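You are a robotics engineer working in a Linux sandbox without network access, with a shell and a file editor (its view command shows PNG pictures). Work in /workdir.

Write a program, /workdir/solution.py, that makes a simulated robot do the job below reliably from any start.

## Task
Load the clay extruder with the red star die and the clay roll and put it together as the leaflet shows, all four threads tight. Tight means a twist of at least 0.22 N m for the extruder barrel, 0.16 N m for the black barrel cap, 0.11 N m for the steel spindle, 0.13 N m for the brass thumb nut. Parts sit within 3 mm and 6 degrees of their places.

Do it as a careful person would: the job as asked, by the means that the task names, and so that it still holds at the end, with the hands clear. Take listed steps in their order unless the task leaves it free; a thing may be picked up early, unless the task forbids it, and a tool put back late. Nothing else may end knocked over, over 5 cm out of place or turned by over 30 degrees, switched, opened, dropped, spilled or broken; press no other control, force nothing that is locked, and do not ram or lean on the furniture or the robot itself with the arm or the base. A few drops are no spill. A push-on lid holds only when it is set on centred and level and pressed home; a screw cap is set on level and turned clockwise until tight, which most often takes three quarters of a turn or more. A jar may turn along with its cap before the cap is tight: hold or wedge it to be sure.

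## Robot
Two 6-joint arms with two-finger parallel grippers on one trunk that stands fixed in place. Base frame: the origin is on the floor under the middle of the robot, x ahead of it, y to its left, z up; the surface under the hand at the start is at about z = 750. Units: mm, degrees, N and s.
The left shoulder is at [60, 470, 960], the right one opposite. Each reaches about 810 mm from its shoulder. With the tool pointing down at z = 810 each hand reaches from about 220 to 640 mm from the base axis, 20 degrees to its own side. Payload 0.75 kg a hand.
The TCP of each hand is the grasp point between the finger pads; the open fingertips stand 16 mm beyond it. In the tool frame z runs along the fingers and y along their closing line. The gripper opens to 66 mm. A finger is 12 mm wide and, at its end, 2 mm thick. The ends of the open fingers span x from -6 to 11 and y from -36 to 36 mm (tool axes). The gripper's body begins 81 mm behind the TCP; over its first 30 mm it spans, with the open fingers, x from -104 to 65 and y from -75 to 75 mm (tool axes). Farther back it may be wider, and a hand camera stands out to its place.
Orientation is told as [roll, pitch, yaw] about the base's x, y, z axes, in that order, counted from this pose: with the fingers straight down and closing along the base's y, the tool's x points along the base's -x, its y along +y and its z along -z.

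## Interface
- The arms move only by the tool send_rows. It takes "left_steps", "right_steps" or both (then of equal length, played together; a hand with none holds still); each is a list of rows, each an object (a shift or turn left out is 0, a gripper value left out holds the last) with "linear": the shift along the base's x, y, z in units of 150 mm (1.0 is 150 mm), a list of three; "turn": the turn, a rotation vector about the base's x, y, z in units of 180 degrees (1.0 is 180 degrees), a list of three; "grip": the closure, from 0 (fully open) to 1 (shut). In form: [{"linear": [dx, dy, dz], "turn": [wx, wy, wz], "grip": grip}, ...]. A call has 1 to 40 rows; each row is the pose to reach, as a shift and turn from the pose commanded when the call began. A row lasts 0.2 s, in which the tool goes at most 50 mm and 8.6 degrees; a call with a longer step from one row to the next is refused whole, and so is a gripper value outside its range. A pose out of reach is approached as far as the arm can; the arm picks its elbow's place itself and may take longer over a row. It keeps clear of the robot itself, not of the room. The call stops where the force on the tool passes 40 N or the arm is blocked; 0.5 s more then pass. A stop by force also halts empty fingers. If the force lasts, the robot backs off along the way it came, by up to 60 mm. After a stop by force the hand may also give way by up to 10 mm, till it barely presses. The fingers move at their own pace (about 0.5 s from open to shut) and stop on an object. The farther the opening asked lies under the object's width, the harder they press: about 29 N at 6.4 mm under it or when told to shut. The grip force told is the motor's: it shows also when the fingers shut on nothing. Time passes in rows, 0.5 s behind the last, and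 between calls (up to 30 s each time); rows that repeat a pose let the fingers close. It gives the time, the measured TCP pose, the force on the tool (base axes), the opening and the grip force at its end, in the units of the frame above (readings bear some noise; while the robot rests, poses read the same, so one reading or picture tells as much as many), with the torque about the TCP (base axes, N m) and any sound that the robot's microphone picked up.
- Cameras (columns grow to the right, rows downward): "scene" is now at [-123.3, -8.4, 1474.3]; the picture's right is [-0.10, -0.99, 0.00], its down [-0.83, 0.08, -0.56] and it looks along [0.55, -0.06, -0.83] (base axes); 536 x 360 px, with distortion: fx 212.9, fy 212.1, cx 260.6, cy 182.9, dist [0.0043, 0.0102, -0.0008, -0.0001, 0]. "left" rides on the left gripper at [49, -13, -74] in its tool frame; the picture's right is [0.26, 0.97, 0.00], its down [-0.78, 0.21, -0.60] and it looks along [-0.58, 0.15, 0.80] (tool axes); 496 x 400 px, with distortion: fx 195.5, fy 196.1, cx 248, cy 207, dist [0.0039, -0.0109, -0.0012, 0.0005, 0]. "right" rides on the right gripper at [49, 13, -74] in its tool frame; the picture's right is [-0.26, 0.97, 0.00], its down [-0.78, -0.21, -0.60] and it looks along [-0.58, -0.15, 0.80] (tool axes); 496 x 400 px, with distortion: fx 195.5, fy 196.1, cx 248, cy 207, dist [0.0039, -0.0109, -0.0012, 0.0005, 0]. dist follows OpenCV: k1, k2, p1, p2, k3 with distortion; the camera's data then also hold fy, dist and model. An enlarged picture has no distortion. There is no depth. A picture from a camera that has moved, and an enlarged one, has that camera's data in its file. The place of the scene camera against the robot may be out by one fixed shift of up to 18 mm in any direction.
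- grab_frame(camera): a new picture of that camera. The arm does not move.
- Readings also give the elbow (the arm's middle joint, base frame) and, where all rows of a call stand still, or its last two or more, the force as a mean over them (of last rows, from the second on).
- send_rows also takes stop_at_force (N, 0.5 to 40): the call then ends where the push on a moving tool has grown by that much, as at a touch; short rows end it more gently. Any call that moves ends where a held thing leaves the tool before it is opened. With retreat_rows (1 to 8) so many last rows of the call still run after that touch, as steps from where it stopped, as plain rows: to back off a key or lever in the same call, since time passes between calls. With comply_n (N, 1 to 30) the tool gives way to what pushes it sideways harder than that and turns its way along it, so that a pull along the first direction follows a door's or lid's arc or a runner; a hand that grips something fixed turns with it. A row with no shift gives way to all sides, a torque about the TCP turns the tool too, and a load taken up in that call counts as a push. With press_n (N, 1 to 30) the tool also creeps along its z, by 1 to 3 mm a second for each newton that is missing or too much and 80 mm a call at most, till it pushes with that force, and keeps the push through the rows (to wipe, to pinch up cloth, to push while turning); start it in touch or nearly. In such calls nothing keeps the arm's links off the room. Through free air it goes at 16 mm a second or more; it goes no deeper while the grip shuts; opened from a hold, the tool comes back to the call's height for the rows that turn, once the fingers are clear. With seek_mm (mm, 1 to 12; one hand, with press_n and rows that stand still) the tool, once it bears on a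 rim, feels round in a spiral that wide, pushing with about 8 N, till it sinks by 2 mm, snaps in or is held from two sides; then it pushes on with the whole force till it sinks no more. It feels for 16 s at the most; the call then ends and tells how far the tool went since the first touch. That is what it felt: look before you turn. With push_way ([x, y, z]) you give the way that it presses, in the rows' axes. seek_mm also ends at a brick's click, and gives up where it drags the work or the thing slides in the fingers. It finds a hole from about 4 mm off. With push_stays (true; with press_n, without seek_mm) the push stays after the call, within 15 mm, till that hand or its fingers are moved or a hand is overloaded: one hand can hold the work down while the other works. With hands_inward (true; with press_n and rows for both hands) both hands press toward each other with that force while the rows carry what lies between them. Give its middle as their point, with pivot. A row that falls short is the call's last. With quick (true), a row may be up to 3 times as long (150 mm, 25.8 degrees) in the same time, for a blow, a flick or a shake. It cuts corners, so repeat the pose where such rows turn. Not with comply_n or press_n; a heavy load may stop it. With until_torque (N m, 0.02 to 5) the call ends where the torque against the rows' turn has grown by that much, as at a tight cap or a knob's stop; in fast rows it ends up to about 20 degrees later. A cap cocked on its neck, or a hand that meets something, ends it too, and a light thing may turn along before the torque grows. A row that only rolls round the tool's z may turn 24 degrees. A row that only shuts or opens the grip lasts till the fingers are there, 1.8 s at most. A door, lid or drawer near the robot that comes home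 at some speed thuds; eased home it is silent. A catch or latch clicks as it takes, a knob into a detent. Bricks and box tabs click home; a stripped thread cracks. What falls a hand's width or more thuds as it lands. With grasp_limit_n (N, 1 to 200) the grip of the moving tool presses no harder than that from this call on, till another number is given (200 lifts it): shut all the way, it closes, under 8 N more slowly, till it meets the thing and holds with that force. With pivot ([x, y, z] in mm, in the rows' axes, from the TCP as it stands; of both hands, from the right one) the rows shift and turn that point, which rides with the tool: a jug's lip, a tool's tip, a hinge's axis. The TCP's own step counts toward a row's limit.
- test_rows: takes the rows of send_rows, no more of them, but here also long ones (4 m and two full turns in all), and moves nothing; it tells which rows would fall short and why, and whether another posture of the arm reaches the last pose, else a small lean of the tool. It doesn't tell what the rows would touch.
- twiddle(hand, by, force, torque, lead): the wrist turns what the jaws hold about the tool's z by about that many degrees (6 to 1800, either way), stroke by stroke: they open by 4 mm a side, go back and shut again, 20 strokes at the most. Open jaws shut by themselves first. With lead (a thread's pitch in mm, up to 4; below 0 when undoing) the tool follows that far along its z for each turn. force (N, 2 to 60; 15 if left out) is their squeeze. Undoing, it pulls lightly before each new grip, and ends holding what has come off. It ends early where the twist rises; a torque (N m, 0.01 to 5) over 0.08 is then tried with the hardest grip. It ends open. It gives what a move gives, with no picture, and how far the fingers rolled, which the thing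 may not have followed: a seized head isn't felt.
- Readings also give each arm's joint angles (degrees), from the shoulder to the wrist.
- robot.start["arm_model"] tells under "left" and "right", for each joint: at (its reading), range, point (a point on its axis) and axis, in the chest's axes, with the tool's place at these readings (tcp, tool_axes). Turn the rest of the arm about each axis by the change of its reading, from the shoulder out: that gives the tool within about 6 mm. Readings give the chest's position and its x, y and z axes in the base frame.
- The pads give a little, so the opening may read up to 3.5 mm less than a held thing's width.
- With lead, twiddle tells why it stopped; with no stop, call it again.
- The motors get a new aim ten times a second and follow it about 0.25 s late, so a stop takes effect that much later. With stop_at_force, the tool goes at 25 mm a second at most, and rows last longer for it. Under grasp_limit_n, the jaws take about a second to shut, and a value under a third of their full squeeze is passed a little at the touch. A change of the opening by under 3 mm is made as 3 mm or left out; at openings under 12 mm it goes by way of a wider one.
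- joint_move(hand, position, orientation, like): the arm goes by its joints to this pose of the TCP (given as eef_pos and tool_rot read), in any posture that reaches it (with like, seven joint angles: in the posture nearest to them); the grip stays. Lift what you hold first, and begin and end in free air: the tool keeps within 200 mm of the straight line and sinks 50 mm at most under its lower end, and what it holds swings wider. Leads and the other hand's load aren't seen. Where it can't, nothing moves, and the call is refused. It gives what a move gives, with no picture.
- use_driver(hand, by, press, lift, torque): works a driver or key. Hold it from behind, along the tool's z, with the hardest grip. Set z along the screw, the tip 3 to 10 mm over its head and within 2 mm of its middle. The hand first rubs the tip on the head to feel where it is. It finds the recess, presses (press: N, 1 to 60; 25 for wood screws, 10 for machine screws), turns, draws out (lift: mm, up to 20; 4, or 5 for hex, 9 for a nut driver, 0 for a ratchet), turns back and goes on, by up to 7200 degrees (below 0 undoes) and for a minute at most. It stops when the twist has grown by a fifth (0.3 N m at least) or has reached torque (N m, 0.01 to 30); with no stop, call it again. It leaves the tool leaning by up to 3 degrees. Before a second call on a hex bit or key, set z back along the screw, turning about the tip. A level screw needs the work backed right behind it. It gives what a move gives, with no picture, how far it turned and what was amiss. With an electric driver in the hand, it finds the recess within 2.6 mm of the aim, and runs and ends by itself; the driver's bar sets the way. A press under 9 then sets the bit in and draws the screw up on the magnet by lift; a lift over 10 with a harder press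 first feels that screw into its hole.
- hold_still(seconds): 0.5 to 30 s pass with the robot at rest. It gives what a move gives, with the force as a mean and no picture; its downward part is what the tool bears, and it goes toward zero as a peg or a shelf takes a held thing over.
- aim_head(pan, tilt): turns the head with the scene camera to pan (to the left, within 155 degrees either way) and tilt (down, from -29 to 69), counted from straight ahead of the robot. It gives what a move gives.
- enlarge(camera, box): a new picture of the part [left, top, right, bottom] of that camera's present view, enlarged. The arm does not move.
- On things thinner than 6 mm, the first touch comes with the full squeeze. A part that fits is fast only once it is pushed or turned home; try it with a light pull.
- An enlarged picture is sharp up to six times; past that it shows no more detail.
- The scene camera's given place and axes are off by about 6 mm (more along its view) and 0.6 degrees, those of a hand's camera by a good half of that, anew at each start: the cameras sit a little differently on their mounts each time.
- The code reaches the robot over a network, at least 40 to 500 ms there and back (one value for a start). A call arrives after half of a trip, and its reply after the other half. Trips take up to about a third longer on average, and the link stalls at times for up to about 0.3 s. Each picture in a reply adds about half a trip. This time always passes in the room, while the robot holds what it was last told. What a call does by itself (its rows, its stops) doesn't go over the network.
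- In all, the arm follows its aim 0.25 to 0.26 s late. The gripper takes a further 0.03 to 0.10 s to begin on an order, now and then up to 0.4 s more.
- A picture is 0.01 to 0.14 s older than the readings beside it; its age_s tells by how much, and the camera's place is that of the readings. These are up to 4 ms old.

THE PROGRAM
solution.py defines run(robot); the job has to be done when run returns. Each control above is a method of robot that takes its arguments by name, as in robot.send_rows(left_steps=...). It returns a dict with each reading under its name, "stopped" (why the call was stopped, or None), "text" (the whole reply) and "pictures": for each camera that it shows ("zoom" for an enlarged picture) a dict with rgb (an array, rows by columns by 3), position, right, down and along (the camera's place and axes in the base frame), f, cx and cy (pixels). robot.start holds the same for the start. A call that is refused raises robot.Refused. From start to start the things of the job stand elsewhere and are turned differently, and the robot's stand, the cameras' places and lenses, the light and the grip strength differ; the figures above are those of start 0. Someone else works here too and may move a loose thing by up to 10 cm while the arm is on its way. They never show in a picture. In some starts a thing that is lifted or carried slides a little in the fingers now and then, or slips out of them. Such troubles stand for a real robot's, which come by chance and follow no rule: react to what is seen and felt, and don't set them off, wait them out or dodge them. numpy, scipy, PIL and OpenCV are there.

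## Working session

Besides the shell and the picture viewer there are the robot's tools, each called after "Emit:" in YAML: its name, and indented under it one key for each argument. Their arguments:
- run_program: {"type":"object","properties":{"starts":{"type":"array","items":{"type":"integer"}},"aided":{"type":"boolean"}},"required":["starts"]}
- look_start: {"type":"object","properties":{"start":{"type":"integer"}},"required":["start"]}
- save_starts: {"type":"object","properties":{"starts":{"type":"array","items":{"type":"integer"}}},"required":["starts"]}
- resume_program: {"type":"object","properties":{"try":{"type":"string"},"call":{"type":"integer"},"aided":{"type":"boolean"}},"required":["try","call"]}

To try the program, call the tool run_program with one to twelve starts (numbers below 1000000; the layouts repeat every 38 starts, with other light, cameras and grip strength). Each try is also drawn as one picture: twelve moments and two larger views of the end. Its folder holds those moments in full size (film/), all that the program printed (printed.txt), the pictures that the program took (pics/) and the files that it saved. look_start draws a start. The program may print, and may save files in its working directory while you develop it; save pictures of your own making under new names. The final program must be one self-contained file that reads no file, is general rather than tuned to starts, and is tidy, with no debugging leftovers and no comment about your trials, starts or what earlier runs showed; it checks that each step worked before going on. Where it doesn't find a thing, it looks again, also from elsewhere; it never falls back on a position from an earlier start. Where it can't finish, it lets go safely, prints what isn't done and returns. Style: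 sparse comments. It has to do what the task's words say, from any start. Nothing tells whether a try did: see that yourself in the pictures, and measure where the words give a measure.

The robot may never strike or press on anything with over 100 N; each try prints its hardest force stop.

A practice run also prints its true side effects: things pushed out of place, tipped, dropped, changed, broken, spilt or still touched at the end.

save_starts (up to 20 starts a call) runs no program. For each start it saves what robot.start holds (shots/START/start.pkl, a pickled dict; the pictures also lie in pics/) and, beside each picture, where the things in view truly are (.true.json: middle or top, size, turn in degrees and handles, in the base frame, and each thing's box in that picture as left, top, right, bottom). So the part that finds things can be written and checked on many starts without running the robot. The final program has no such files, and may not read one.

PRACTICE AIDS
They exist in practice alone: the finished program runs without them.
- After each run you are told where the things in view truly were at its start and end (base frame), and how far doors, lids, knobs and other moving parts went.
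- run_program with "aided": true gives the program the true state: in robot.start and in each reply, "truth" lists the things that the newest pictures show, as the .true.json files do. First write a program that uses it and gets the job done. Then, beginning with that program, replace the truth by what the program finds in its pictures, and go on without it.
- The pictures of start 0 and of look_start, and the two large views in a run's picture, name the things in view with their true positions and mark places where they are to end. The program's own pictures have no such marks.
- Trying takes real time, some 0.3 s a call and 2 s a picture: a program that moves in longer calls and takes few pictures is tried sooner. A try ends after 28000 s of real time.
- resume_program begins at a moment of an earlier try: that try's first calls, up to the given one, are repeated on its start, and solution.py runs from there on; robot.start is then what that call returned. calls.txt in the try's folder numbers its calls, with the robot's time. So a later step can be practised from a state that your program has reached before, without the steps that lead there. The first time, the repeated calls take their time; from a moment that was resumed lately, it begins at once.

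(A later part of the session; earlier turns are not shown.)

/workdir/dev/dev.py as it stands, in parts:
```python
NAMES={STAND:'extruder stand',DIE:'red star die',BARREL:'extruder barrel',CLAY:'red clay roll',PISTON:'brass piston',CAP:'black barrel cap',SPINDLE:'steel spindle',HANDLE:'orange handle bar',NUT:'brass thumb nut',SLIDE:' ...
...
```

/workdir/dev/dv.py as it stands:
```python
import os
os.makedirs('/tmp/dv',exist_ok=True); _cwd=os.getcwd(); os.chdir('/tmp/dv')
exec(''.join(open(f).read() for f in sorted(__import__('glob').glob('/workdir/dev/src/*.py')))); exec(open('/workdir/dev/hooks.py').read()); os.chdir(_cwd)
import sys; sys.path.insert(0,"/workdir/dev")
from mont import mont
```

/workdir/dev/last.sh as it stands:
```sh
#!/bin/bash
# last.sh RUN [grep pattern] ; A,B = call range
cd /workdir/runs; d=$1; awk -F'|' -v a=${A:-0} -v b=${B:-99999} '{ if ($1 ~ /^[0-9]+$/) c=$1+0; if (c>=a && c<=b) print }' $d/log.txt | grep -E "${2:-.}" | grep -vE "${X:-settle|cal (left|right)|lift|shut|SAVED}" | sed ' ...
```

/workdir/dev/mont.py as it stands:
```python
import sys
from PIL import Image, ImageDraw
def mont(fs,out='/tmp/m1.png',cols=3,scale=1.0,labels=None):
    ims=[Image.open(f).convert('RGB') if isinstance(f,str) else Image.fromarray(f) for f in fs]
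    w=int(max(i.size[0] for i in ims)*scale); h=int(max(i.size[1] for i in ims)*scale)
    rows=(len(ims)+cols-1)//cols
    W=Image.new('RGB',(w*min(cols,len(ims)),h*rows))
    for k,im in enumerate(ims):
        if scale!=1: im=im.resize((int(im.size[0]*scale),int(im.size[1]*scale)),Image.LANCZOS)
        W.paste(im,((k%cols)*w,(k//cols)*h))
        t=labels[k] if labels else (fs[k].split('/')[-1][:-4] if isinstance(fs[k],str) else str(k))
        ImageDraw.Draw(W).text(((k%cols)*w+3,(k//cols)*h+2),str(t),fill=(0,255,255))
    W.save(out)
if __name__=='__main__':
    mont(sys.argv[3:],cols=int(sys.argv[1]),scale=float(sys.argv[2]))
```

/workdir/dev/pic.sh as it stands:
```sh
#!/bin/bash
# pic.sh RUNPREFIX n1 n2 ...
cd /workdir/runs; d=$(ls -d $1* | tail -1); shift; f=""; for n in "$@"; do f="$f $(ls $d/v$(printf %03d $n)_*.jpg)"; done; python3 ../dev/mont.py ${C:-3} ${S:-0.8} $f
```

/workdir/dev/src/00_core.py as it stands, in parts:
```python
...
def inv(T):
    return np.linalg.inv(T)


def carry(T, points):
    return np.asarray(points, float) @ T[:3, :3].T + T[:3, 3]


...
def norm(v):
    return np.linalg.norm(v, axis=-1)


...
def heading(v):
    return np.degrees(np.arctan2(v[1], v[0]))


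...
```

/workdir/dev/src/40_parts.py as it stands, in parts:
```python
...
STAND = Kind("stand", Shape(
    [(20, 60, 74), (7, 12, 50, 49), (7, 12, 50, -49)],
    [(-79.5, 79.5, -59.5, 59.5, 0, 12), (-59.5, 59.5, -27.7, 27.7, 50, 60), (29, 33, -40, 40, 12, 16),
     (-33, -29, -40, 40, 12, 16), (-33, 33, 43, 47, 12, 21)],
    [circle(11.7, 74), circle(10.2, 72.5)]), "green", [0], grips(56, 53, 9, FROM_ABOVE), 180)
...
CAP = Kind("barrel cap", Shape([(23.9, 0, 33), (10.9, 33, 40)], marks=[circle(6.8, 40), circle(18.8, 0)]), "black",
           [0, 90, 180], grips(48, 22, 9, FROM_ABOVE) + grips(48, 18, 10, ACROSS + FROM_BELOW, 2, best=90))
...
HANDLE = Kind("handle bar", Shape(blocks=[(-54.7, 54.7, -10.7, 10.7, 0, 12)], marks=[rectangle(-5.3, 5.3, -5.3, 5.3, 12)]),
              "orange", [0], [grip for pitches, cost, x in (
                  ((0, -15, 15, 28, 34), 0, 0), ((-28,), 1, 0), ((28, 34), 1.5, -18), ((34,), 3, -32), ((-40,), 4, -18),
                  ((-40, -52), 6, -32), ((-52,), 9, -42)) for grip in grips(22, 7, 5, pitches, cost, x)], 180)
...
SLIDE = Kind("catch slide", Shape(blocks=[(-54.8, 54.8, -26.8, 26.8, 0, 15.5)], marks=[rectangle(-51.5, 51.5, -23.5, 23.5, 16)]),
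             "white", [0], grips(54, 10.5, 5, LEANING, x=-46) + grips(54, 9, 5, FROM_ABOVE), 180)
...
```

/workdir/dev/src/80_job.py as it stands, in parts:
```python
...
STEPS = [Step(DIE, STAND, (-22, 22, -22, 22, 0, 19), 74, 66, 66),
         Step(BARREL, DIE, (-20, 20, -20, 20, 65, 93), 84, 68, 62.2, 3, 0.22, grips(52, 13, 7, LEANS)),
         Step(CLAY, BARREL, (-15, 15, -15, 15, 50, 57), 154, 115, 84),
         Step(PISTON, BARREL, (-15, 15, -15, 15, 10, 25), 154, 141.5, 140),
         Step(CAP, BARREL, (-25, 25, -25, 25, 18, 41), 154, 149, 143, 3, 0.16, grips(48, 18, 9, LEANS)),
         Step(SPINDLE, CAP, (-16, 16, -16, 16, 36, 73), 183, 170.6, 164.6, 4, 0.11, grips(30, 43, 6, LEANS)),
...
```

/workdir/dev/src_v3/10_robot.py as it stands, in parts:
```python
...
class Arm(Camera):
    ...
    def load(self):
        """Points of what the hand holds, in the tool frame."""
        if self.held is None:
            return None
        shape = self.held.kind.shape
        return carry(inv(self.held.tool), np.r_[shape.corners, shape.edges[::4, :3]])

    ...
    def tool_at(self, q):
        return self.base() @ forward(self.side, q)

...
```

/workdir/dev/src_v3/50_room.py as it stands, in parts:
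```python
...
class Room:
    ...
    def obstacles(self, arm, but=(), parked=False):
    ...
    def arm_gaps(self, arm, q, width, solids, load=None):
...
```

View /tmp/m1.png

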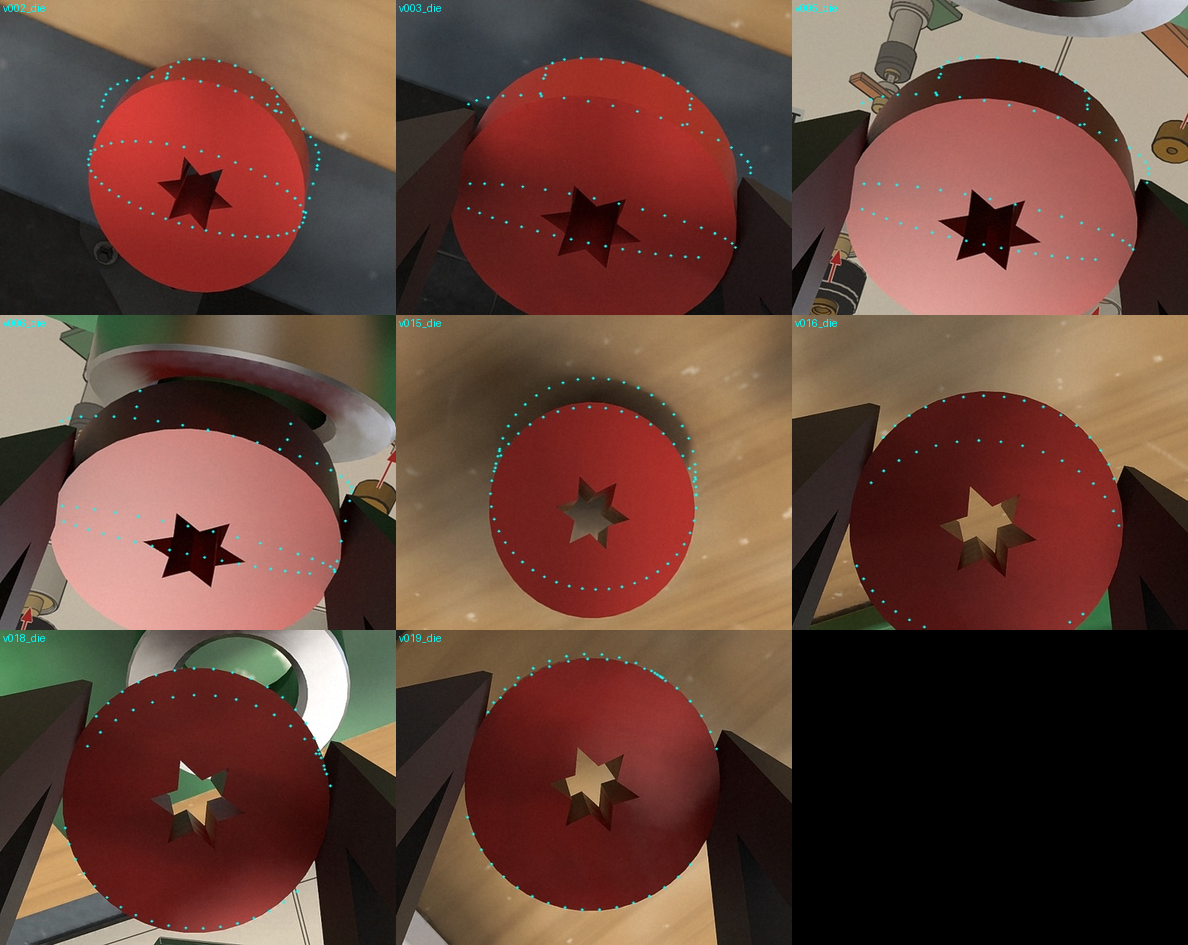

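```bash
cd /workdir/dev; A=300 X="settle|cal |lift|shut|SAVED|down|stroke |survey" ./last.sh 034_start0 | head -120; grep -o "^survey sta[^ ]*" ../runs/034_start0/log.txt | tr '\n' ' '
```

```text
300|555 plan red star die 4.7 2.9 left 15 [3.4 0. 24.4] None
304|563 look v21 red star die 0.9 [-0. -0. 0.] [-0.1 -2.5 0.3]
316|577 look v22 red star die 1.0 [0.4 0. 0.] [0.4 -0.1 0.7]
316|577 placing 1.6 [47.5 51.9 48.1 -6.3 66.6 -154.5]
319|580 look v23 stand 0.7 [0.2 0.1 0.] [-0.6 -0.2 -0.7]
325|585 look v24 red star die 1.0 [-0.1 0.1 0.] [-0.1 -0.1 0.3]
330|590 over [-0.5 0.9 6.1] [0.6 0.4 -0.1]
334|593 look v25 red star die 1.0 [0.2 0.5 0.] [-0.2 -0.1 0.1]
335|593 rest [-0.3 0.5 0.8] 0.3 T(1,0) z66-84 yaw100 tilt0
340|599 look v26 red star die 1.0 [0. 0.2 0.] [-0. -1. 0.8]
341|599 inspect 1.0 [-0.3 0.9 0.7] T(1,0) z66-84 yaw100 tilt0
350|603 plan barrel 4.7 3.1 left -90 [-6. 0. 52.5] None
354|611 look v28 barrel 0.9 [-0.1 0.4 -0.] [0.8 -0.9 2.8]
 # 361 send_rows stopped: stopped in row 7 (left hand): the held thing left the tool; the commanded pose is now the measured one
374|628 plan barrel 5.0 3.5 left -105 [-6.4 0. 52.2] None
378|639 look v30 barrel 0.6 [-0.1 0.3 -0.1] [0.3 -1.2 0.1]
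388|650 look v31 barrel 0.8 [0.2 -0.5 0.5] [1.5 0.1 1.7]
388|650 placing 1.3 [55.3 54.7 93.0 31.4 -77.1 -16.8]
 # 390 joint_move stopped: stopped (left hand): the held thing left the tool; the commanded pose is now the measured one
390|653 TROUBLE the left arm: stopped (left hand): the held thing left the tool; the commanded pose is now the measured one put_in/bring/find_axis/vie
403|661 plan barrel 5.7 3.9 left -90 [-6. 0. 74.5] None
407|671 look v33 barrel 0.7 [1. -1. 0.4] [0.3 0.5 1.7]
419|684 look v34 barrel 0.9 [-1. 0.8 -0.7] [0.3 -0.1 -0.3]
419|684 placing 1.4 [44.9 40.0 104.4 -2.3 -53.1 1.6]
431|696 look v35 red star die 1.0 [0. -0. 0.] [-0.4 1.8 0.2]
435|702 look v36 barrel 0.9 [0. -0.1 0.] [0.1 -0.1 -0.1]
439|706 over [-0.4 0.2 19.6] [-0.3 -0.2 0.0]
445|711 look v37 barrel 0.9 [0.8 1. 0.] [-0.2 0.1 -0.2]
446|711 rest [-0.4 -0.9 1.0] 0.7 T(0,0) z68-161 yaw-18 tilt0
452|720 look v38 barrel 0.9 [0.4 0.1 0.] [0. -0.1 1.1]
453|720 inspect 0.9 [-0.2 0.0 1.1] T(0,0) z68-160 yaw-85 tilt0
453|720 strokes left -28 3.7 120 [53.9 55.3 45.9 -27.8 70.2 76.6] [37.0 54.7 47.1 27.7 69.1 -75.7]
460|731 look v39 barrel 0.7 [-0. 0. 0.] [0.4 -0.9 0.1]
497|825 plan clay roll 4.5 2.7 left -28 [-3.6 0. 59.8] None
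501|834 look v41 clay roll 0.9 [-0.1 -0. -0.] [-0.3 -1.2 0.8]
513|847 look v42 clay roll 0.9 [0.3 0.2 0.] [0.8 -0.3 0.8]
513|847 placing 0.8 [45.3 36.2 64.2 0.8 51.9 -3.2]
516|851 look v43 barrel 0.7 [-0.1 -0. -0.] [-0.6 -0.8 0.1]
520|855 look v44 clay roll 1.0 [0.2 0.1 -0.] [0.2 -0. -0.4]
525|860 over [0.5 -0.7 41.4] [-0.1 -0.1 0.1]
534|869 look v45 clay roll 1.0 [0.7 0.5 0.] [-1.4 1.2 0.5]
535|869 rest [-1.1 0.1 -0.9] 0.6 T(0,-1) z113-169 yaw148 tilt1
540|876 clay 1.0
541|876 inspect 1.0 [0. 0. 0.] T(1,-1) z84-140 yaw147 tilt0
549|876 plan piston 7.0 3.5 left 28 [6.2 0. 30.1] None
553|884 look v47 piston 0.9 [1.3 5.9 0.3] [1.7 2.3 -1.8]
555|885 look v48 thumb nut 0.6 [-0.4 -0.1 -0.2] [0. 1.3 0.4]
558|887 look v49 piston 0.8 [-0.2 0.5 -0.1] [0.1 0.1 -0.3]
560|889 look v50 thumb nut 0.6 [0.2 -0.5 0.] [-0.4 -0.7 1.8]
568|898 look v51 piston 0.9 [-0.3 -1.4 -0.1] [0.2 0.4 0.7]
568|898 placing 2.4 [50.6 38.0 62.2 -18.2 56.3 -140.3]
572|903 look v52 barrel 0.7 [0. -0.1 0.] [-0.6 -0.3 0.]
579|910 look v53 piston 0.7 [0.4 -0.8 -0.] [0.6 0.5 1.3]
580|911 over [-0.3 0.6 13.5] [0.3 0.3 0.1]
585|915 look v54 piston 0.7 [-2.1 -5.6 0.1] [1. -0.4 1.]
586|915 rest [-2.4 -0.0 0.6] 5.9 T(0,0) z140-164 yaw-9 tilt1
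591|921 look v55 piston 0.6 [0.1 -0.1 0.] [-0. -0.7 0.1]
592|921 inspect 0.6 [-0.2 0.6 0.0] T(0,-1) z140-164 yaw-9 tilt0
601|924 plan barrel cap 7.4 4.0 right -40 [-3.2 0. 31.3] None
605|932 look v57 barrel cap 0.8 [0.2 0.2 -0.1] [-0. -0.4 0.3]
615|942 look v58 barrel cap 0.9 [-0.4 -0.4 -0.] [0.8 -0.6 1.3]
615|942 placing 1.9 [46.6 42.0 57.8 11.9 41.6 -19.1]
618|946 look v59 barrel 0.6 [-0. -0. -0.] [-0.4 0.6 0.1]
622|950 look v60 barrel cap 0.7 [0.1 -0.3 0.] [0.3 -0.2 0.]
624|952 over [-0.3 -0.4 8.5] [-0.1 0.1 -0.1]
629|957 look v61 barrel cap 0.9 [0. -0. 0.] [-0. 0.1 -0.]
630|957 rest [-0.0 0.1 0.2] 0.1 T(0,0) z149-189 yaw168 tilt0
636|965 look v62 barrel cap 0.9 [0.1 1. -0.] [-0.5 -0.5 -0.1]
637|965 inspect 0.9 [-0.8 0.5 -0.0] T(0,0) z148-188 yaw116 tilt0
637|965 strokes left -40 4.0 120 [57.2 48.2 47.8 -39.5 73.8 80.0] [33.8 47.8 48.6 39.5 73.0 -79.7]
642|973 look v63 barrel cap 0.9 [-0. 0.1 -0.] [0.3 0.2 -0.2]
679|1067 plan spindle 5.4 3.5 right -90 [-8. 0. 45.5] None
683|1075 look v65 spindle 0.5 [0.5 0.5 -0.3] [-0.5 0.8 -2.3]
692|1085 look v66 spindle 0.7 [0. 0. -0.4] [0.7 0.6 1.6]
692|1085 placing 1.8 [47.5 37.3 91.4 -8.1 -39.2 5.7]
695|1089 look v67 barrel cap 0.8 [0.1 -0. 0.] [-1.2 -0.7 0.2]
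700|1095 look v68 spindle 0.7 [-1.1 0.8 -0.] [-0.7 -2.1 -0.2]
702|1097 over [-0.3 -0.4 13.3] [-0.6 0.0 0.0]
712|1120 look v69 spindle 0.7 [-0.3 1.3 -0.] [-0.8 -0.9 1.1]
713|1120 rest [2.2 12.0 2.5] 1.1 T(0,0) z171-242 yaw-85 tilt0
719|1128 look v70 spindle 0.8 [0.4 -0.3 0.] [-9.4 6.3 -0.8]
720|1128 inspect 0.8 [-0.2 11.2 -0.8] T(0,0) z170-242 yaw-136 tilt0
720|1128 strokes left -40 4.4 90 [55.9 37.7 57.6 -36.0 64.1 65.6] [35.4 37.6 57.9 35.9 63.8 -65.3]
728|1143 look v71 spindle 0.4 [0. 0. 0.] [0.4 -0.5 -0.]
732|1152 TROUBLE the spindle is not between the fingers screw Trouble
744|1158 fallen? spindle 0.33
744|1158 strokes left -28 4.5 90 [53.4 41.3 46.7 -23.3 76.0 57.4] [38.7 39.4 50.2 22.0 72.6 -53.0]
749|1172 look v73 spindle 0.7 [0. -0. 0.] [-1.5 -0.4 -0.1]
787|1304 look v74 spindle 0.7 [-0. 0. -0.] [0.4 0.4 0.1]
789|1305 look v75 spindle 0.8 [-0. -0. 7.2] [0. 0. 0.1]
798|1307 plan handle bar 13.2 4.2 right -40 [-37.8 0. 19.4] None
802|1316 look v77 handle bar 0.7 [0.1 0.1 0.] [1.3 -2.4 -0.9]
812|1327 look v78 handle bar 0.7 [8.1 -1.6 -0.1] [1.2 2.2 -2.7]
812|1327 placing 1.5 [62.0 37.4 59.9 -42.2 54.6 64.7]
815|1331 look v79 spindle 0.7 [0. -0. -0.] [-0.5 -0.1 -0.]
817|1332 look v80 spindle 0.8 [0. 0. 1.] [-0. 0.2 -0.1]
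822|1336 look v81 handle bar 0.7 [0.6 -0.9 -0.5] [0.4 -0.5 0.3]
827|1342 over [-0.2 -0.2 24.4] [-0.1 -0.1 0.0]
835|1352 look v82 handle bar 0.8 [-0. -3.1 0.2] [0.9 0.2 1.9]
836|1352 rest [0.8 -0.6 2.1] 3.1 T(-1,-1) z211-233 yaw-165 tilt5
survey sta0.83 survey sta0.82 survey sta0.85 survey sta0.83 survey sta0.80 survey sta0.84 survey sta0.79 survey sta0.74 survey sta0.78 survey sta0.77 survey sta0.77 survey sta0.74 survey sta0.80 survey sta0.76 survey sta0.78 survey sta0.84 survey sta0.84 survey sta0.78 survey sta0.62 
```

```bash
cd /workdir/dev; A=702 B=712 ./last.sh 034_start0 "down"; A=836 X="settle|cal |lift|shut|SAVED|stroke |survey" ./last.sh 034_start0 | head -90
```

```text
703|1099 down 0 [0.4 0.5 13.4] [0.5 -0.6 0.1] [-7.1 -7.3 6.2]
704|1102 down 1 [0.1 -0.4 6.2] [-0.2 0.2 -0.1] [-7.3 -6.4 2.6]
705|1104 down 0 [0.3 0.4 3.2] [0.3 -0.3 0.0] [-1. -0.1 6.3]
706|1105 down 0 [0.6 0.7 3.1] [0.6 -0.5 0.1] [-1.1 -0.6 7.1]
707|1109 down 1 [-0.7 2.2 2.4] [0.4 -0.1 -0.0] [-2.9 -2. 5.3]
708|1113 down 2 [-2.8 3.5 2.2] [0.2 -0.1 0.3] [-3.4 -1.3 2.9]
709|1118 down 3 [-6.2 9.3 1.7] [0.3 -0.2 0.8] [-0.7 4.1 3.]
836|1352 rest [0.8 -0.6 2.1] 3.1 T(-1,-1) z211-233 yaw-165 tilt5
841|1358 look v83 handle bar 0.8 [-0.8 0.5 0.6] [0.2 0.9 -0.2]
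844|1361 look v84 barrel cap 0.8 [0. -0. 0.] [-1.2 0.2 0.3]
846|1362 look v85 handle bar 0.7 [0.1 -0.1 0.7] [5.2 -0.8 -0.4]
847|1362 inspect 0.7 [4.8 -2.0 -0.4] T(0,0) z213-225 yaw-165 tilt0
849|1363 look v86 handle bar 0.5 [-0.2 -0.2 -1.9] [0.6 0.4 0.]
849|1363 perched? 0.5 [0.6 0.2 10.]
859|1367 plan thumb nut 8.1 4.0 right -40 [-5.8 0. 19.9] None
863|1375 look v88 thumb nut 0.9 [0.1 0. -0.] [0.6 -0.8 0.3]
875|1388 look v89 thumb nut 0.8 [-3.5 -1.3 -0.] [0.7 -1.6 0.3]
875|1388 placing 3.6 [49.6 42.2 42.1 2.0 59.7 -1.6]
878|1392 look v90 spindle 0.9 [-0. -0. -0.] [-1. -0.2 -0.1]
883|1396 look v91 thumb nut 0.9 [-1.9 2.6 0.] [-1.1 -0.9 0.2]
886|1400 over [0.2 -0.8 8.3] [-0.0 0.1 0.1]
887|1401 down 0 [0.9 -0.9 4.5] [-0.0 -0.2 -0.0] [15.6 18.1 3.8]
888|1402 down 0 [0.6 0.7 0.2] [0.4 -0.4 -0.0] [7.7 10.3 10.1]
891|1404 look v92 thumb nut 0.8 [-0.4 0.3 -0.] [-0.2 -0.1 0.2]
892|1404 rest [0.7 0.1 0.4] 0.1 T(0,0) z231-244 yaw99 tilt0
898|1412 look v93 thumb nut 0.9 [-0.1 0.4 0.] [0.6 0.1 -0.3]
899|1412 inspect 0.9 [0.3 -0.3 -0.2] T(0,0) z230-243 yaw61 tilt0
899|1412 strokes left -40 4.4 90 [56.5 34.4 58.6 -35.6 66.5 64.7] [35.4 33.8 59.5 35.3 65.4 -63.8]
904|1420 look v94 thumb nut 0.8 [0. 0. -0.] [-0.2 -0.1 -0.1]
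957|1614 plan catch slide 13.3 5.1 right 0 [-0. 0. 20.] [307. -8. 780.]
961|1623 look v96 catch slide 0.8 [-0. 0.2 -0.1] [0.7 0.4 -0.2]
970|1633 look v97 catch slide 0.7 [1.4 1.8 -0.] [-2.6 0.1 -2.2]
975|1639 look v98 catch slide 0.6 [0.2 -0.1 0.1] [0.2 -0. -0.9]
992|1652 plan catch slide 7.7 5.1 left -40 [-51.8 0. 22.9] None
996|1660 look v100 stand 0.6 [-0. 0.1 -0.] [-0.4 1.3 -0.1]
1001|1668 look v101 catch slide 0.3 [-1.3 -1.7 -0.1] [0.1 1.2 -0.]
1001|1668 TROUBLE the catch slide is not where it was fetch/pick/sight Trouble
1013|1675 plan catch slide 8.5 5.1 left -40 [-51.8 0. 22.9] None
1017|1683 look v103 stand 0.6 [-0.1 0.3 -0.2] [0.8 1.4 -0.2]
1022|1691 look v104 catch slide 0.7 [0.7 0.4 0.4] [0.8 -1.1 -1.]
1033|1703 look v105 catch slide 0.6 [-0.5 0.3 -1.1] [0.7 -0.1 0.9]
1033|1703 placing 13.6 [71.3 43.0 83.1 -46.5 56.0 106.5]
1039|1713 look v106 catch slide 0.7 [0.4 -0.2 0.4] [-0.4 0. -0.3]
1044|1720 over [-0.2 -0.5 9.1] [-0.3 -0.0 0.0]
1045|1721 down 0 [-1.1 -0.6 2.7] [-0.0 0.2 -0.2] [-5.3 9.7 3.5]
1046|1722 down 0 [-0.2 -1.0 -1.3] [-0.2 0.1 -0.2] [-6. 8.7 5.2]
1047|1726 slide [1.6 -15.5 10.2] [-13.3 15.4 7.]
1050|1728 look v107 catch slide 0.8 [0.4 -0.7 -0.] [3.3 0.6 1.4]
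1051|1728 rest [-0.3 -1.2 -0.1] 0.4 T(-14,-2) z12-28 yaw96 tilt0
1056|1734 look v108 catch slide 0.7 [0.2 -0.2 0.5] [-0.4 -1. -0.5]
1060|1738 look v109 stand 0.7 [-0. 0. 0.] [0.2 -0.3 -0.1]
1062|1739 look v110 catch slide 0.7 [0.1 -0.4 0.5] [-6.6 -2.6 0.2]
1063|1739 inspect 0.7 [-6.7 -1.8 0.1] T(-14,-2) z12-28 yaw96 tilt0
1063|1739 TROUBLE the catch slide is not seated put_in/inspect Trouble
1076|1748 plan catch slide 7.4 5.1 right -40 [-51.8 0. 22.9] None
1080|1756 look v112 stand 0.6 [0.2 0.1 -0.2] [-0.1 -0.1 -0.2]
1085|1761 look v113 catch slide 0.7 [0.2 0.4 -0.1] [0.6 -0.1 -0.3]
1095|1773 look v114 catch slide 0.8 [0.1 -0.7 -0.] [0.4 0.1 -0.]
1095|1773 placing 2.7 [71.7 45.7 78.1 -48.7 48.7 96.3]
1099|1777 look v115 catch slide 0.8 [-0. 0. -0.3] [0. 0.2 0.2]
1105|1785 over [-0.3 0.4 9.0] [0.1 -0.0 0.2]
1106|1786 down 0 [0.1 0.8 5.6] [0.2 -0.3 0.1] [-7.6 -14.4 5.1]
1107|1787 down 0 [-0.0 0.9 2.3] [0.1 -0.2 0.2] [-6.7 -11.9 5.2]
1108|1788 down 0 [-0.0 1.0 -0.0] [0. -0.1 0.2] [-7.3 -13.4 5.2]
1109|1792 slide [-1.2 -15.1 10.8] [-1.7 8.3 -2.3]
1112|1795 look v116 catch slide 0.6 [1.3 -4. 0.4] [0.8 -0.3 6.6]
1113|1795 rest [-1.8 0.8 5.5] 3.9 T(-13,1) z11-37 yaw96 tilt5
1116|1800 placing 22.5 [70.7 46.4 75.4 -42.0 50.0 89.7]
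1120|1803 look v117 catch slide 0.7 [-0.1 -0.5 -0.2] [0.2 0. 0.7]
1126|1811 over [-0.1 0.1 8.5] [0.1 0.1 -0.1]
1127|1812 down 0 [-0.8 -1.8 2.3] [-0.4 0.2 -0.0] [-5.9 -11.3 5.4]
1128|1813 down 0 [0.3 0.6 2.6] [0.1 -0.2 -0.0] [-4.4 -7.7 8.7]
1129|1817 down 1 [0.8 0.0 2.3] [0.3 -0.0 -0.5] [6.6 16.8 -3.9]
1130|1821 slide [-0.3 -13.9 13.9] [1.1 12.7 0.9]
1133|1823 look v118 catch slide 0.7 [0.3 0.9 0.6] [-1.2 0.4 -0.3]
1134|1823 rest [-3.6 0.0 1.5] 1.0 T(-14,-1) z12-28 yaw96 tilt0
1139|1828 look v119 catch slide 0.7 [-0. -0. 0.] [0.3 1. -0.5]
1143|1832 look v120 stand 0.3 [0. -0. 0.4] [-0.4 0.2 0.1]
1143|1832 TROUBLE the stand's rails are not to be seen put_in/inspect/find_rails Trouble
1156|1841 fallen? catch slide 0.18
1165|1841 END T(0,0) z66-84 yaw95 tilt0 T(0,0) z62-155 yaw-38 tilt0 T(-1,0) z84-140 yaw141 tilt0 unseen T(0,0) z143-183 yaw155 tilt0 T(0,0) z165-236 y
```

```bash
cd /workdir/dev; cat > /tmp/st.py <<'EOF'
exec(open('/workdir/dev/dv.py').read()); exec(open('/workdir/dev/dev.py').read())
import glob
for r in sys.argv[1:]:
  o=[]
  for f in sorted(glob.glob(f'/workdir/runs/{r}/s[0-9]*.pkl')):
    d,wood,frame,fixed,places,built,t=load(f); s=t['extruder stand']; x=(s['centre'][0],s['centre'][1],s['yaw'])
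    if not o or x!=o[-1][1]: o.append((f[-7:-4]+(built[-1].name.split()[-1][:3] if built else ''),x))
  print(r,*[f"{n}({x[0]:.0f},{x[1]:.0f},{x[2]:.0f})" for n,x in o])
EOF
python3 /tmp/st.py 034_start{0,1,2,3,4,5,6,7,8,11,12,16}; ls ../runs/034_start0 | grep -v "^[vs][0-9]" | tr '\n' ' '; sed -n '700,745p' ../runs/034_start0/calls.txt | cut -c1-100 | awk 'NR%4==0'
```

```text
034_start0 000(500,30,-90) 014sta(501,29,-90) 040bar(501,31,-90) 064cap(500,31,-91) 072spi(490,37,-84) 095nut(490,36,-84) 121sli(452,78,-95)
034_start1 000(550,-20,-90) 016bar(551,-20,-90) 044cap(551,-19,-90) 074nut(552,-18,-90)
034_start2 000(500,-70,-90) 067nut(500,-69,-90)
034_start3 000(500,130,-90) 019bar(500,131,-90) 041cap(499,132,-90) 073nut(498,133,-90)
034_start4 000(500,30,-90) 014sta(501,29,-90) 029bar(498,30,-91) 035rol(499,30,-91) 053cap(499,30,-92) 063spi(499,29,-92) 074spi(500,29,-92) 091spi(494,28,-90) 109nut(494,27,-90)
034_start5 000(550,30,-90) 030pis(551,30,-90) 063spi(550,29,-91) 092sli(551,29,-91)
034_start6 000(500,30,-90) 018bar(500,31,-90) 040cap(499,31,-90) 075spi(500,32,-90) 089spi(496,24,-96)
034_start7 000(477,-37,77) 016bar(476,-38,76) 048spi(476,-37,76) 077nut(477,-37,76) 088nut(477,-38,76) 108nut(478,-38,76) 119nut(478,-39,76) 148nut(479,-39,76)
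034_start8 000(550,80,-90) 016bar(550,81,-90) 050spi(550,80,-90) 068spi(551,80,-90)
034_start11 000(442,-337,-169) 047cap(442,-336,-169) 057spi(442,-337,-169) 075nut(442,-336,-169)
034_start12 000(550,18,-74) 045cap(551,18,-74) 055spi(551,17,-74) 071spi(552,16,-74) 092nut(552,17,-75)
034_start16 000(600,30,-90) 016bar(601,29,-90)
bar.pkl barrel.pkl calls.txt cap.pkl die.pkl film film.png log.txt nut.pkl pics piston.pkl printed.txt roll.pkl slide.pkl solution.py spindle.pkl start.pkl 703 1120.6 s grab_frame
707 1127.3 s send_rows
711 1131.8 s joint_move
715 1140.4 s joint_move
719 1144.6 s joint_move
723 1153.3 s send_rows
727 1158.6 s enlarge
731 1159.2 s enlarge
735 1167.7 s send_rows
739 1172.5 s enlarge
743 1177.7 s send_rows
```

```bash
cd /workdir/dev; C=4 S=0.65 ./pic.sh 034_start0 107 108 109 110 116 117 118 119 120 68 69 70; A=1113 B=1143 X=xx ./last.sh 034_start0 "settle" | cut -c1-140; sed -n '1128,1146p' ../runs/034_start0/calls.txt | cut -c1-60 | tr '\n' ';'
```

```text
1122|1806 settle [1.1 -1.2 -0.8] [-0.3 0. 0. 0.5 -0.1 -0.4] [-0.1 0.0 0.0 0.3 -0.2 -0.3] [-0.0 0. 0.0 -0.1 -0.0 -0.0]
1125|1810 settle [0.4 1.2 -0.1] [0. 0. 0. -0.1 -0.2 0.0] [-0.0 0.0 -0.1 0.2 -0.3 -0.1] [-0.0 0. 0.0 -0.0 -0.0 -0.0]
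1126|1811 settle [0.2 -0.8 -0.2] [0. 0. 0. -0.0 0.2 -0.0] [0. 0.1 -0.2 0.1 0.3 -0.0] [-0.0 0. 0.0 -0.1 0. -0.0]
1128 1827.9 s hold_still;1129 1828.0 s enlarge;1130 1829.7 s joint_move;1131 1831.0 s joint_move;1132 1832.1 s hold_still;1133 1832.2 s enlarge;1134 1833.4 s send_rows;1135 1834.4 s send_rows;1136 1836.6 s send_rows;1137 1839.0 s joint_move;1138 1841.2 s joint_move;1139 1841.3 s enlarge;1140 1841.4 s enlarge;1141 1841.5 s enlarge;1142 1841.7 s enlarge;1143 1841.8 s enlarge;1144 1842.0 s enlarge;1145 1842.1 s enlarge;1146 1842.2 s enlarge;
```

View /tmp/m1.png

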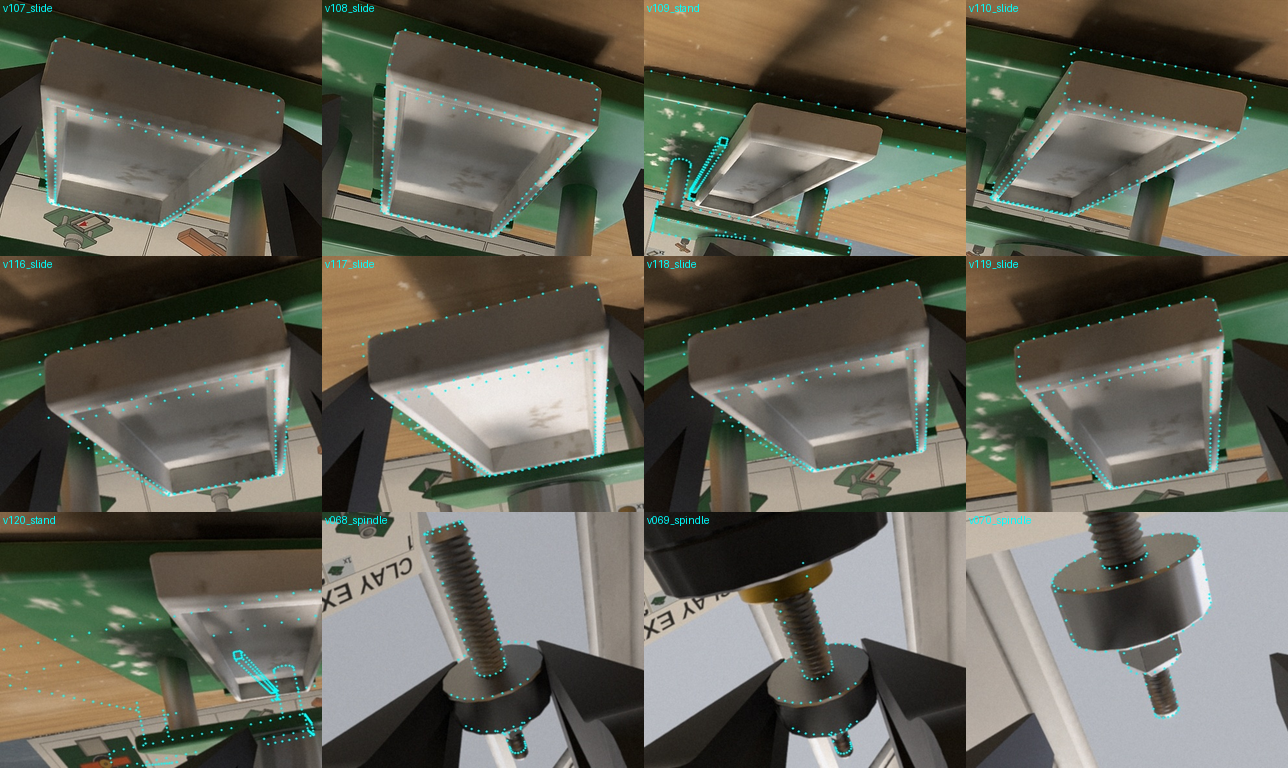

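```bash
cd /workdir/dev; cat > /tmp/tr.py <<'EOF'
exec(open('/workdir/dev/dv.py').read()); exec(open('/workdir/dev/dev.py').read())
def names(room,arm,q,w):
    o=[]
    for s,T in room.obstacles(arm):
        g=room.arm_gaps(arm,q,w,[(s,T)]).min()
        if g<20: o.append((next((k.name for k in NAMES if k.shape is s),None) or next((n for n,v in globals().items() if v is s and n.isupper()),f'r{s.radius:.0f}'),int(g)))
    return o
link,h=load('/workdir/runs/034_start0/slide.pkl'); _,h0=load('/workdir/runs/034_start0/nut.pkl')
print(h.room.places[STAND][:3,3],h0.room.places[STAND][:3,3])
h.room.places=h0.room.places; del h.room.places[SLIDE]
a=h.arms[1]; tr=a.trail[-7:]
for q,n in zip(tr,tr[1:]+[a.joints]): print(q,a.tool_at(q)[:3,3],a.tool_at(q)[:3,2],names(h.room,a,np.linspace(q,n,30),66))
EOF
python3 /tmp/tr.py
```

```text
[444.76  79.86 759.71] [481.26  38.41 759.97]
[ 74.03  43.37  82.64 -50.65  48.79 100.22] [315.67  16.82 807.5 ] [ 0.63  0.08 -0.77] [('PLATFORM', 3)]
[ 71.63  43.4   78.5  -47.67  49.64  94.5 ] [337.97  23.04 824.36] [ 0.62  0.09 -0.78] [('barrel', 15), ('piston', 17), ('barrel cap', 6), ('spindle', 16), ('handle bar', -3)]
[ 64.2   51.46  62.55 -36.29  54.34  76.83] [401.94  24.54 812.57] [ 0.55  0.03 -0.84] [('barrel', 15), ('piston', 17), ('barrel cap', 6), ('spindle', 16), ('handle bar', -3)]
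[ 64.2   51.46  62.55 -36.29  54.34  76.83] [401.94  24.54 812.57] [ 0.55  0.03 -0.84] [('barrel', 15), ('piston', 17), ('barrel cap', 6), ('spindle', 16), ('handle bar', -3)]
[ 69.57  53.2   57.17 -34.22  55.02  77.02] [356.65  73.6  822.04] [ 0.54  0.12 -0.83] [('handle bar', 13)]
[ 74.17  48.63  64.93 -62.72  52.11  93.22] [359.6   88.38 879.54] [ 0.79  0.21 -0.58] []
[ 74.47 -22.34 116.01 -62.32  52.53  93.19] [ 285.13 -166.21 1161.23] [ 0.83  0.37 -0.41] []
```

```bash
cd /workdir/dev; cat >> /tmp/tr.py <<'EOF'
P=h.room.places[HANDLE]; print(heading(P[:3,0]),P[:3,3])
for q in np.linspace(tr[3],tr[4],6):
    T=a.tool_at(q); e=carry(inv(T),carry(P,[(-55,0,6),(55,0,6),(0,0,6)])); c=carry(inv(T),carry(h.room.places[CAP],[(0,0,16)])); print(e.round(0).tolist(),c.round(0), names(h.room,a,q,66))
EOF
python3 /tmp/tr.py | tail -7; ls ../runs/034_start0/film; python3 mont.py 2 1 ../runs/034_start0/film/1[01]*.png
```

```text
14.02514412778806 [480.6   37.78 973.47]
[[-113.0, -7.0, -126.0], [-204.0, 10.0, -66.0], [-158.0, 1.0, -96.0]] [[-125.    4.  -45.]] [('barrel', 15), ('piston', 17), ('barrel cap', 6), ('spindle', 16), ('handle bar', -3)]
[[-118.0, -16.0, -120.0], [-209.0, -1.0, -60.0], [-163.0, -9.0, -90.0]] [[-131.   -7.  -39.]] [('barrel', 19), ('barrel cap', 13), ('handle bar', 2)]
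[[-123.0, -26.0, -114.0], [-214.0, -12.0, -54.0], [-169.0, -19.0, -84.0]] [[-136.  -18.  -34.]] [('handle bar', 4)]
[[-128.0, -35.0, -109.0], [-220.0, -23.0, -49.0], [-174.0, -29.0, -79.0]] [[-141.  -29.  -28.]] [('handle bar', 6)]
[[-134.0, -45.0, -104.0], [-225.0, -34.0, -44.0], [-179.0, -39.0, -74.0]] [[-147.  -40.  -23.]] [('handle bar', 13)]
[[-139.0, -54.0, -99.0], [-231.0, -45.0, -39.0], [-185.0, -50.0, -69.0]] [[-152.  -52.  -18.]] [('handle bar', 19)]
00_0s.png
01_101s.png
02_262s.png
03_574s.png
04_760s.png
05_965s.png
06_1352s.png
07_1487s.png
08_1740s.png
09_1847s.png
10_1848s.png
11_1848s.png
```

View /workdir/runs/034_start0/film.png

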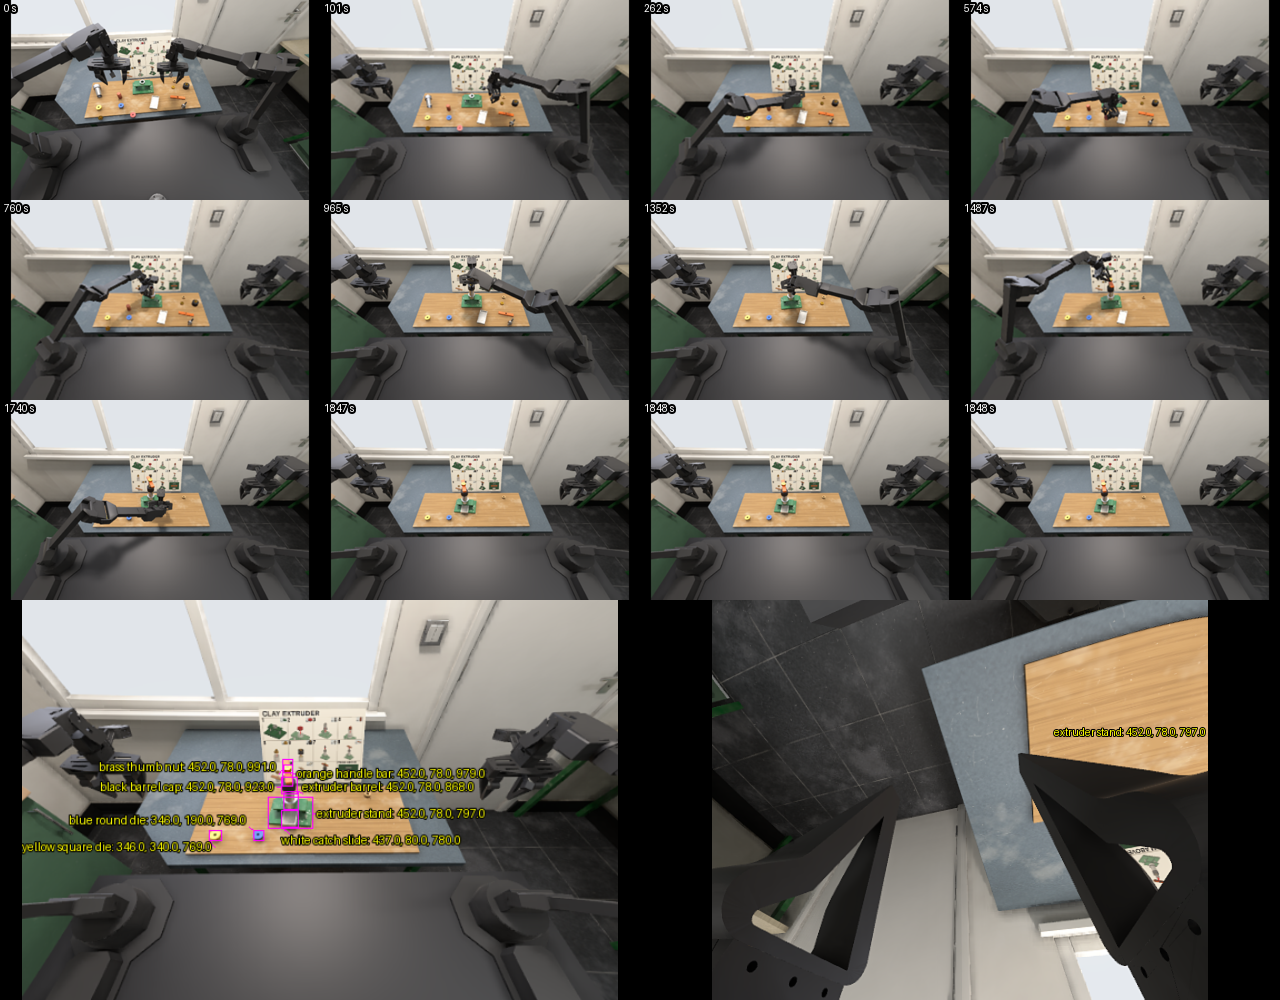

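```bash
cd /workdir/dev; cat > /tmp/st2.py <<'EOF'
exec(open('/workdir/dev/dv.py').read()); exec(open('/workdir/dev/dev.py').read())
import glob
order=[NAMES[s.kind] for s in STEPS]
for r in sorted(glob.glob('/workdir/runs/03[34]_start*')):
  o=[]; last={}
  for f in sorted(glob.glob(f'{r}/s[0-9]*.pkl')):
    try: d,wood,frame,fixed,places,built,t=load(f)
    except Exception as e: continue
    for n,x in t.items():
        c=np.array(x['centre'])
        if n in last and norm(c-last[n])>15 and (n not in order or order.index(n)>=len(built)): o.append(f"{f[-7:-4]}/{len(built)}:{n.split()[-1]}{(c-last[n]).round(0)}")
        last[n]=c
  print(r[14:],*o)
EOF
python3 /tmp/st2.py
```

```text
033_start0
033_start1
033_start11
033_start2 028/4:nut[ 4. 16.  1.]
033_start6
033_start8
034_start0 121/10:stand[-38.  42.   0.]
034_start1
034_start11
034_start12
034_start16
034_start2
034_start3
034_start4
034_start5
034_start6
034_start7
034_start8
```

```bash
cd /workdir/dev; sed -i 's/order.index(n)>=len(built))/order.index(n)>=len(built)-1)/' /tmp/st2.py; python3 /tmp/st2.py | cut -c1-330
```

```text
033_start0 077/9:slide[ -12. -183.    0.] 096/9:slide[66. 26.  0.] 101/9:slide[-66. -31.   0.]
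033_start1 028/4:piston[-165. -367.    0.] 035/4:piston[135.  90. 140.]
033_start11 003/1:die[-54.  18.   0.] 014/2:barrel[-150. -321.    0.] 033/4:piston[-102. -175.    0.] 084/9:slide[ -13. -183.    0.]
033_start2 028/4:nut[ 4. 16.  1.] 079/9:slide[   0. -190.    0.]
033_start6 030/4:piston[  75. -119.  140.]
033_start8 053/7:bar[-111.  272.    0.] 055/7:bar[ 80. -55.   0.] 059/7:bar[-79.  53.   0.] 072/7:bar[ 4. 62.  0.] 083/7:bar[180.  -2. 213.]
034_start0 014/1:die[102.  -1.  13.] 020/1:die[-54. -49.  -4.] 032/2:barrel[  90. -213.    0.] 099/9:slide[-33.  41.   0.] 111/9:slide[158.  39.  12.] 121/10:stand[-38.  42.   0.]
034_start1 025/4:piston[  3. -40.   0.] 028/4:piston[  1. -31.   0.]
034_start11 012/2:barrel[-153. -318.    0.] 031/4:piston[-103. -173.    0.]
034_start12 010/2:barrel[39. 11. -3.] 015/2:barrel[-298.   18.    3.] 071/7:bar[148. 357.   0.]
034_start16 024/3:roll[ 100. -307.   84.]
034_start2
034_start3 055/7:bar[-174.  103.    0.] 082/9:slide[123. -63.  12.] 086/9:slide[-100.   10.   -6.]
034_start4 014/1:die[-202. -508.    0.] 074/7:bar[-12. 232. 213.] 091/7:bar[-182. -264. -213.]
034_start5 052/7:bar[-78. 107.   0.] 063/7:bar[183.  14. 213.]
034_start6 063/7:bar[135. 168. 213.]
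034_start7 077/9:slide[-156.  -99.    0.] 137/9:slide[128.  56.   0.] 148/9:slide[-124. -353.    0.]
034_start8 054/7:bar[-108.  274.    0.] 068/7:bar[ 47. 120.   0.] 091/9:slide[-92. 125.   0.]
```

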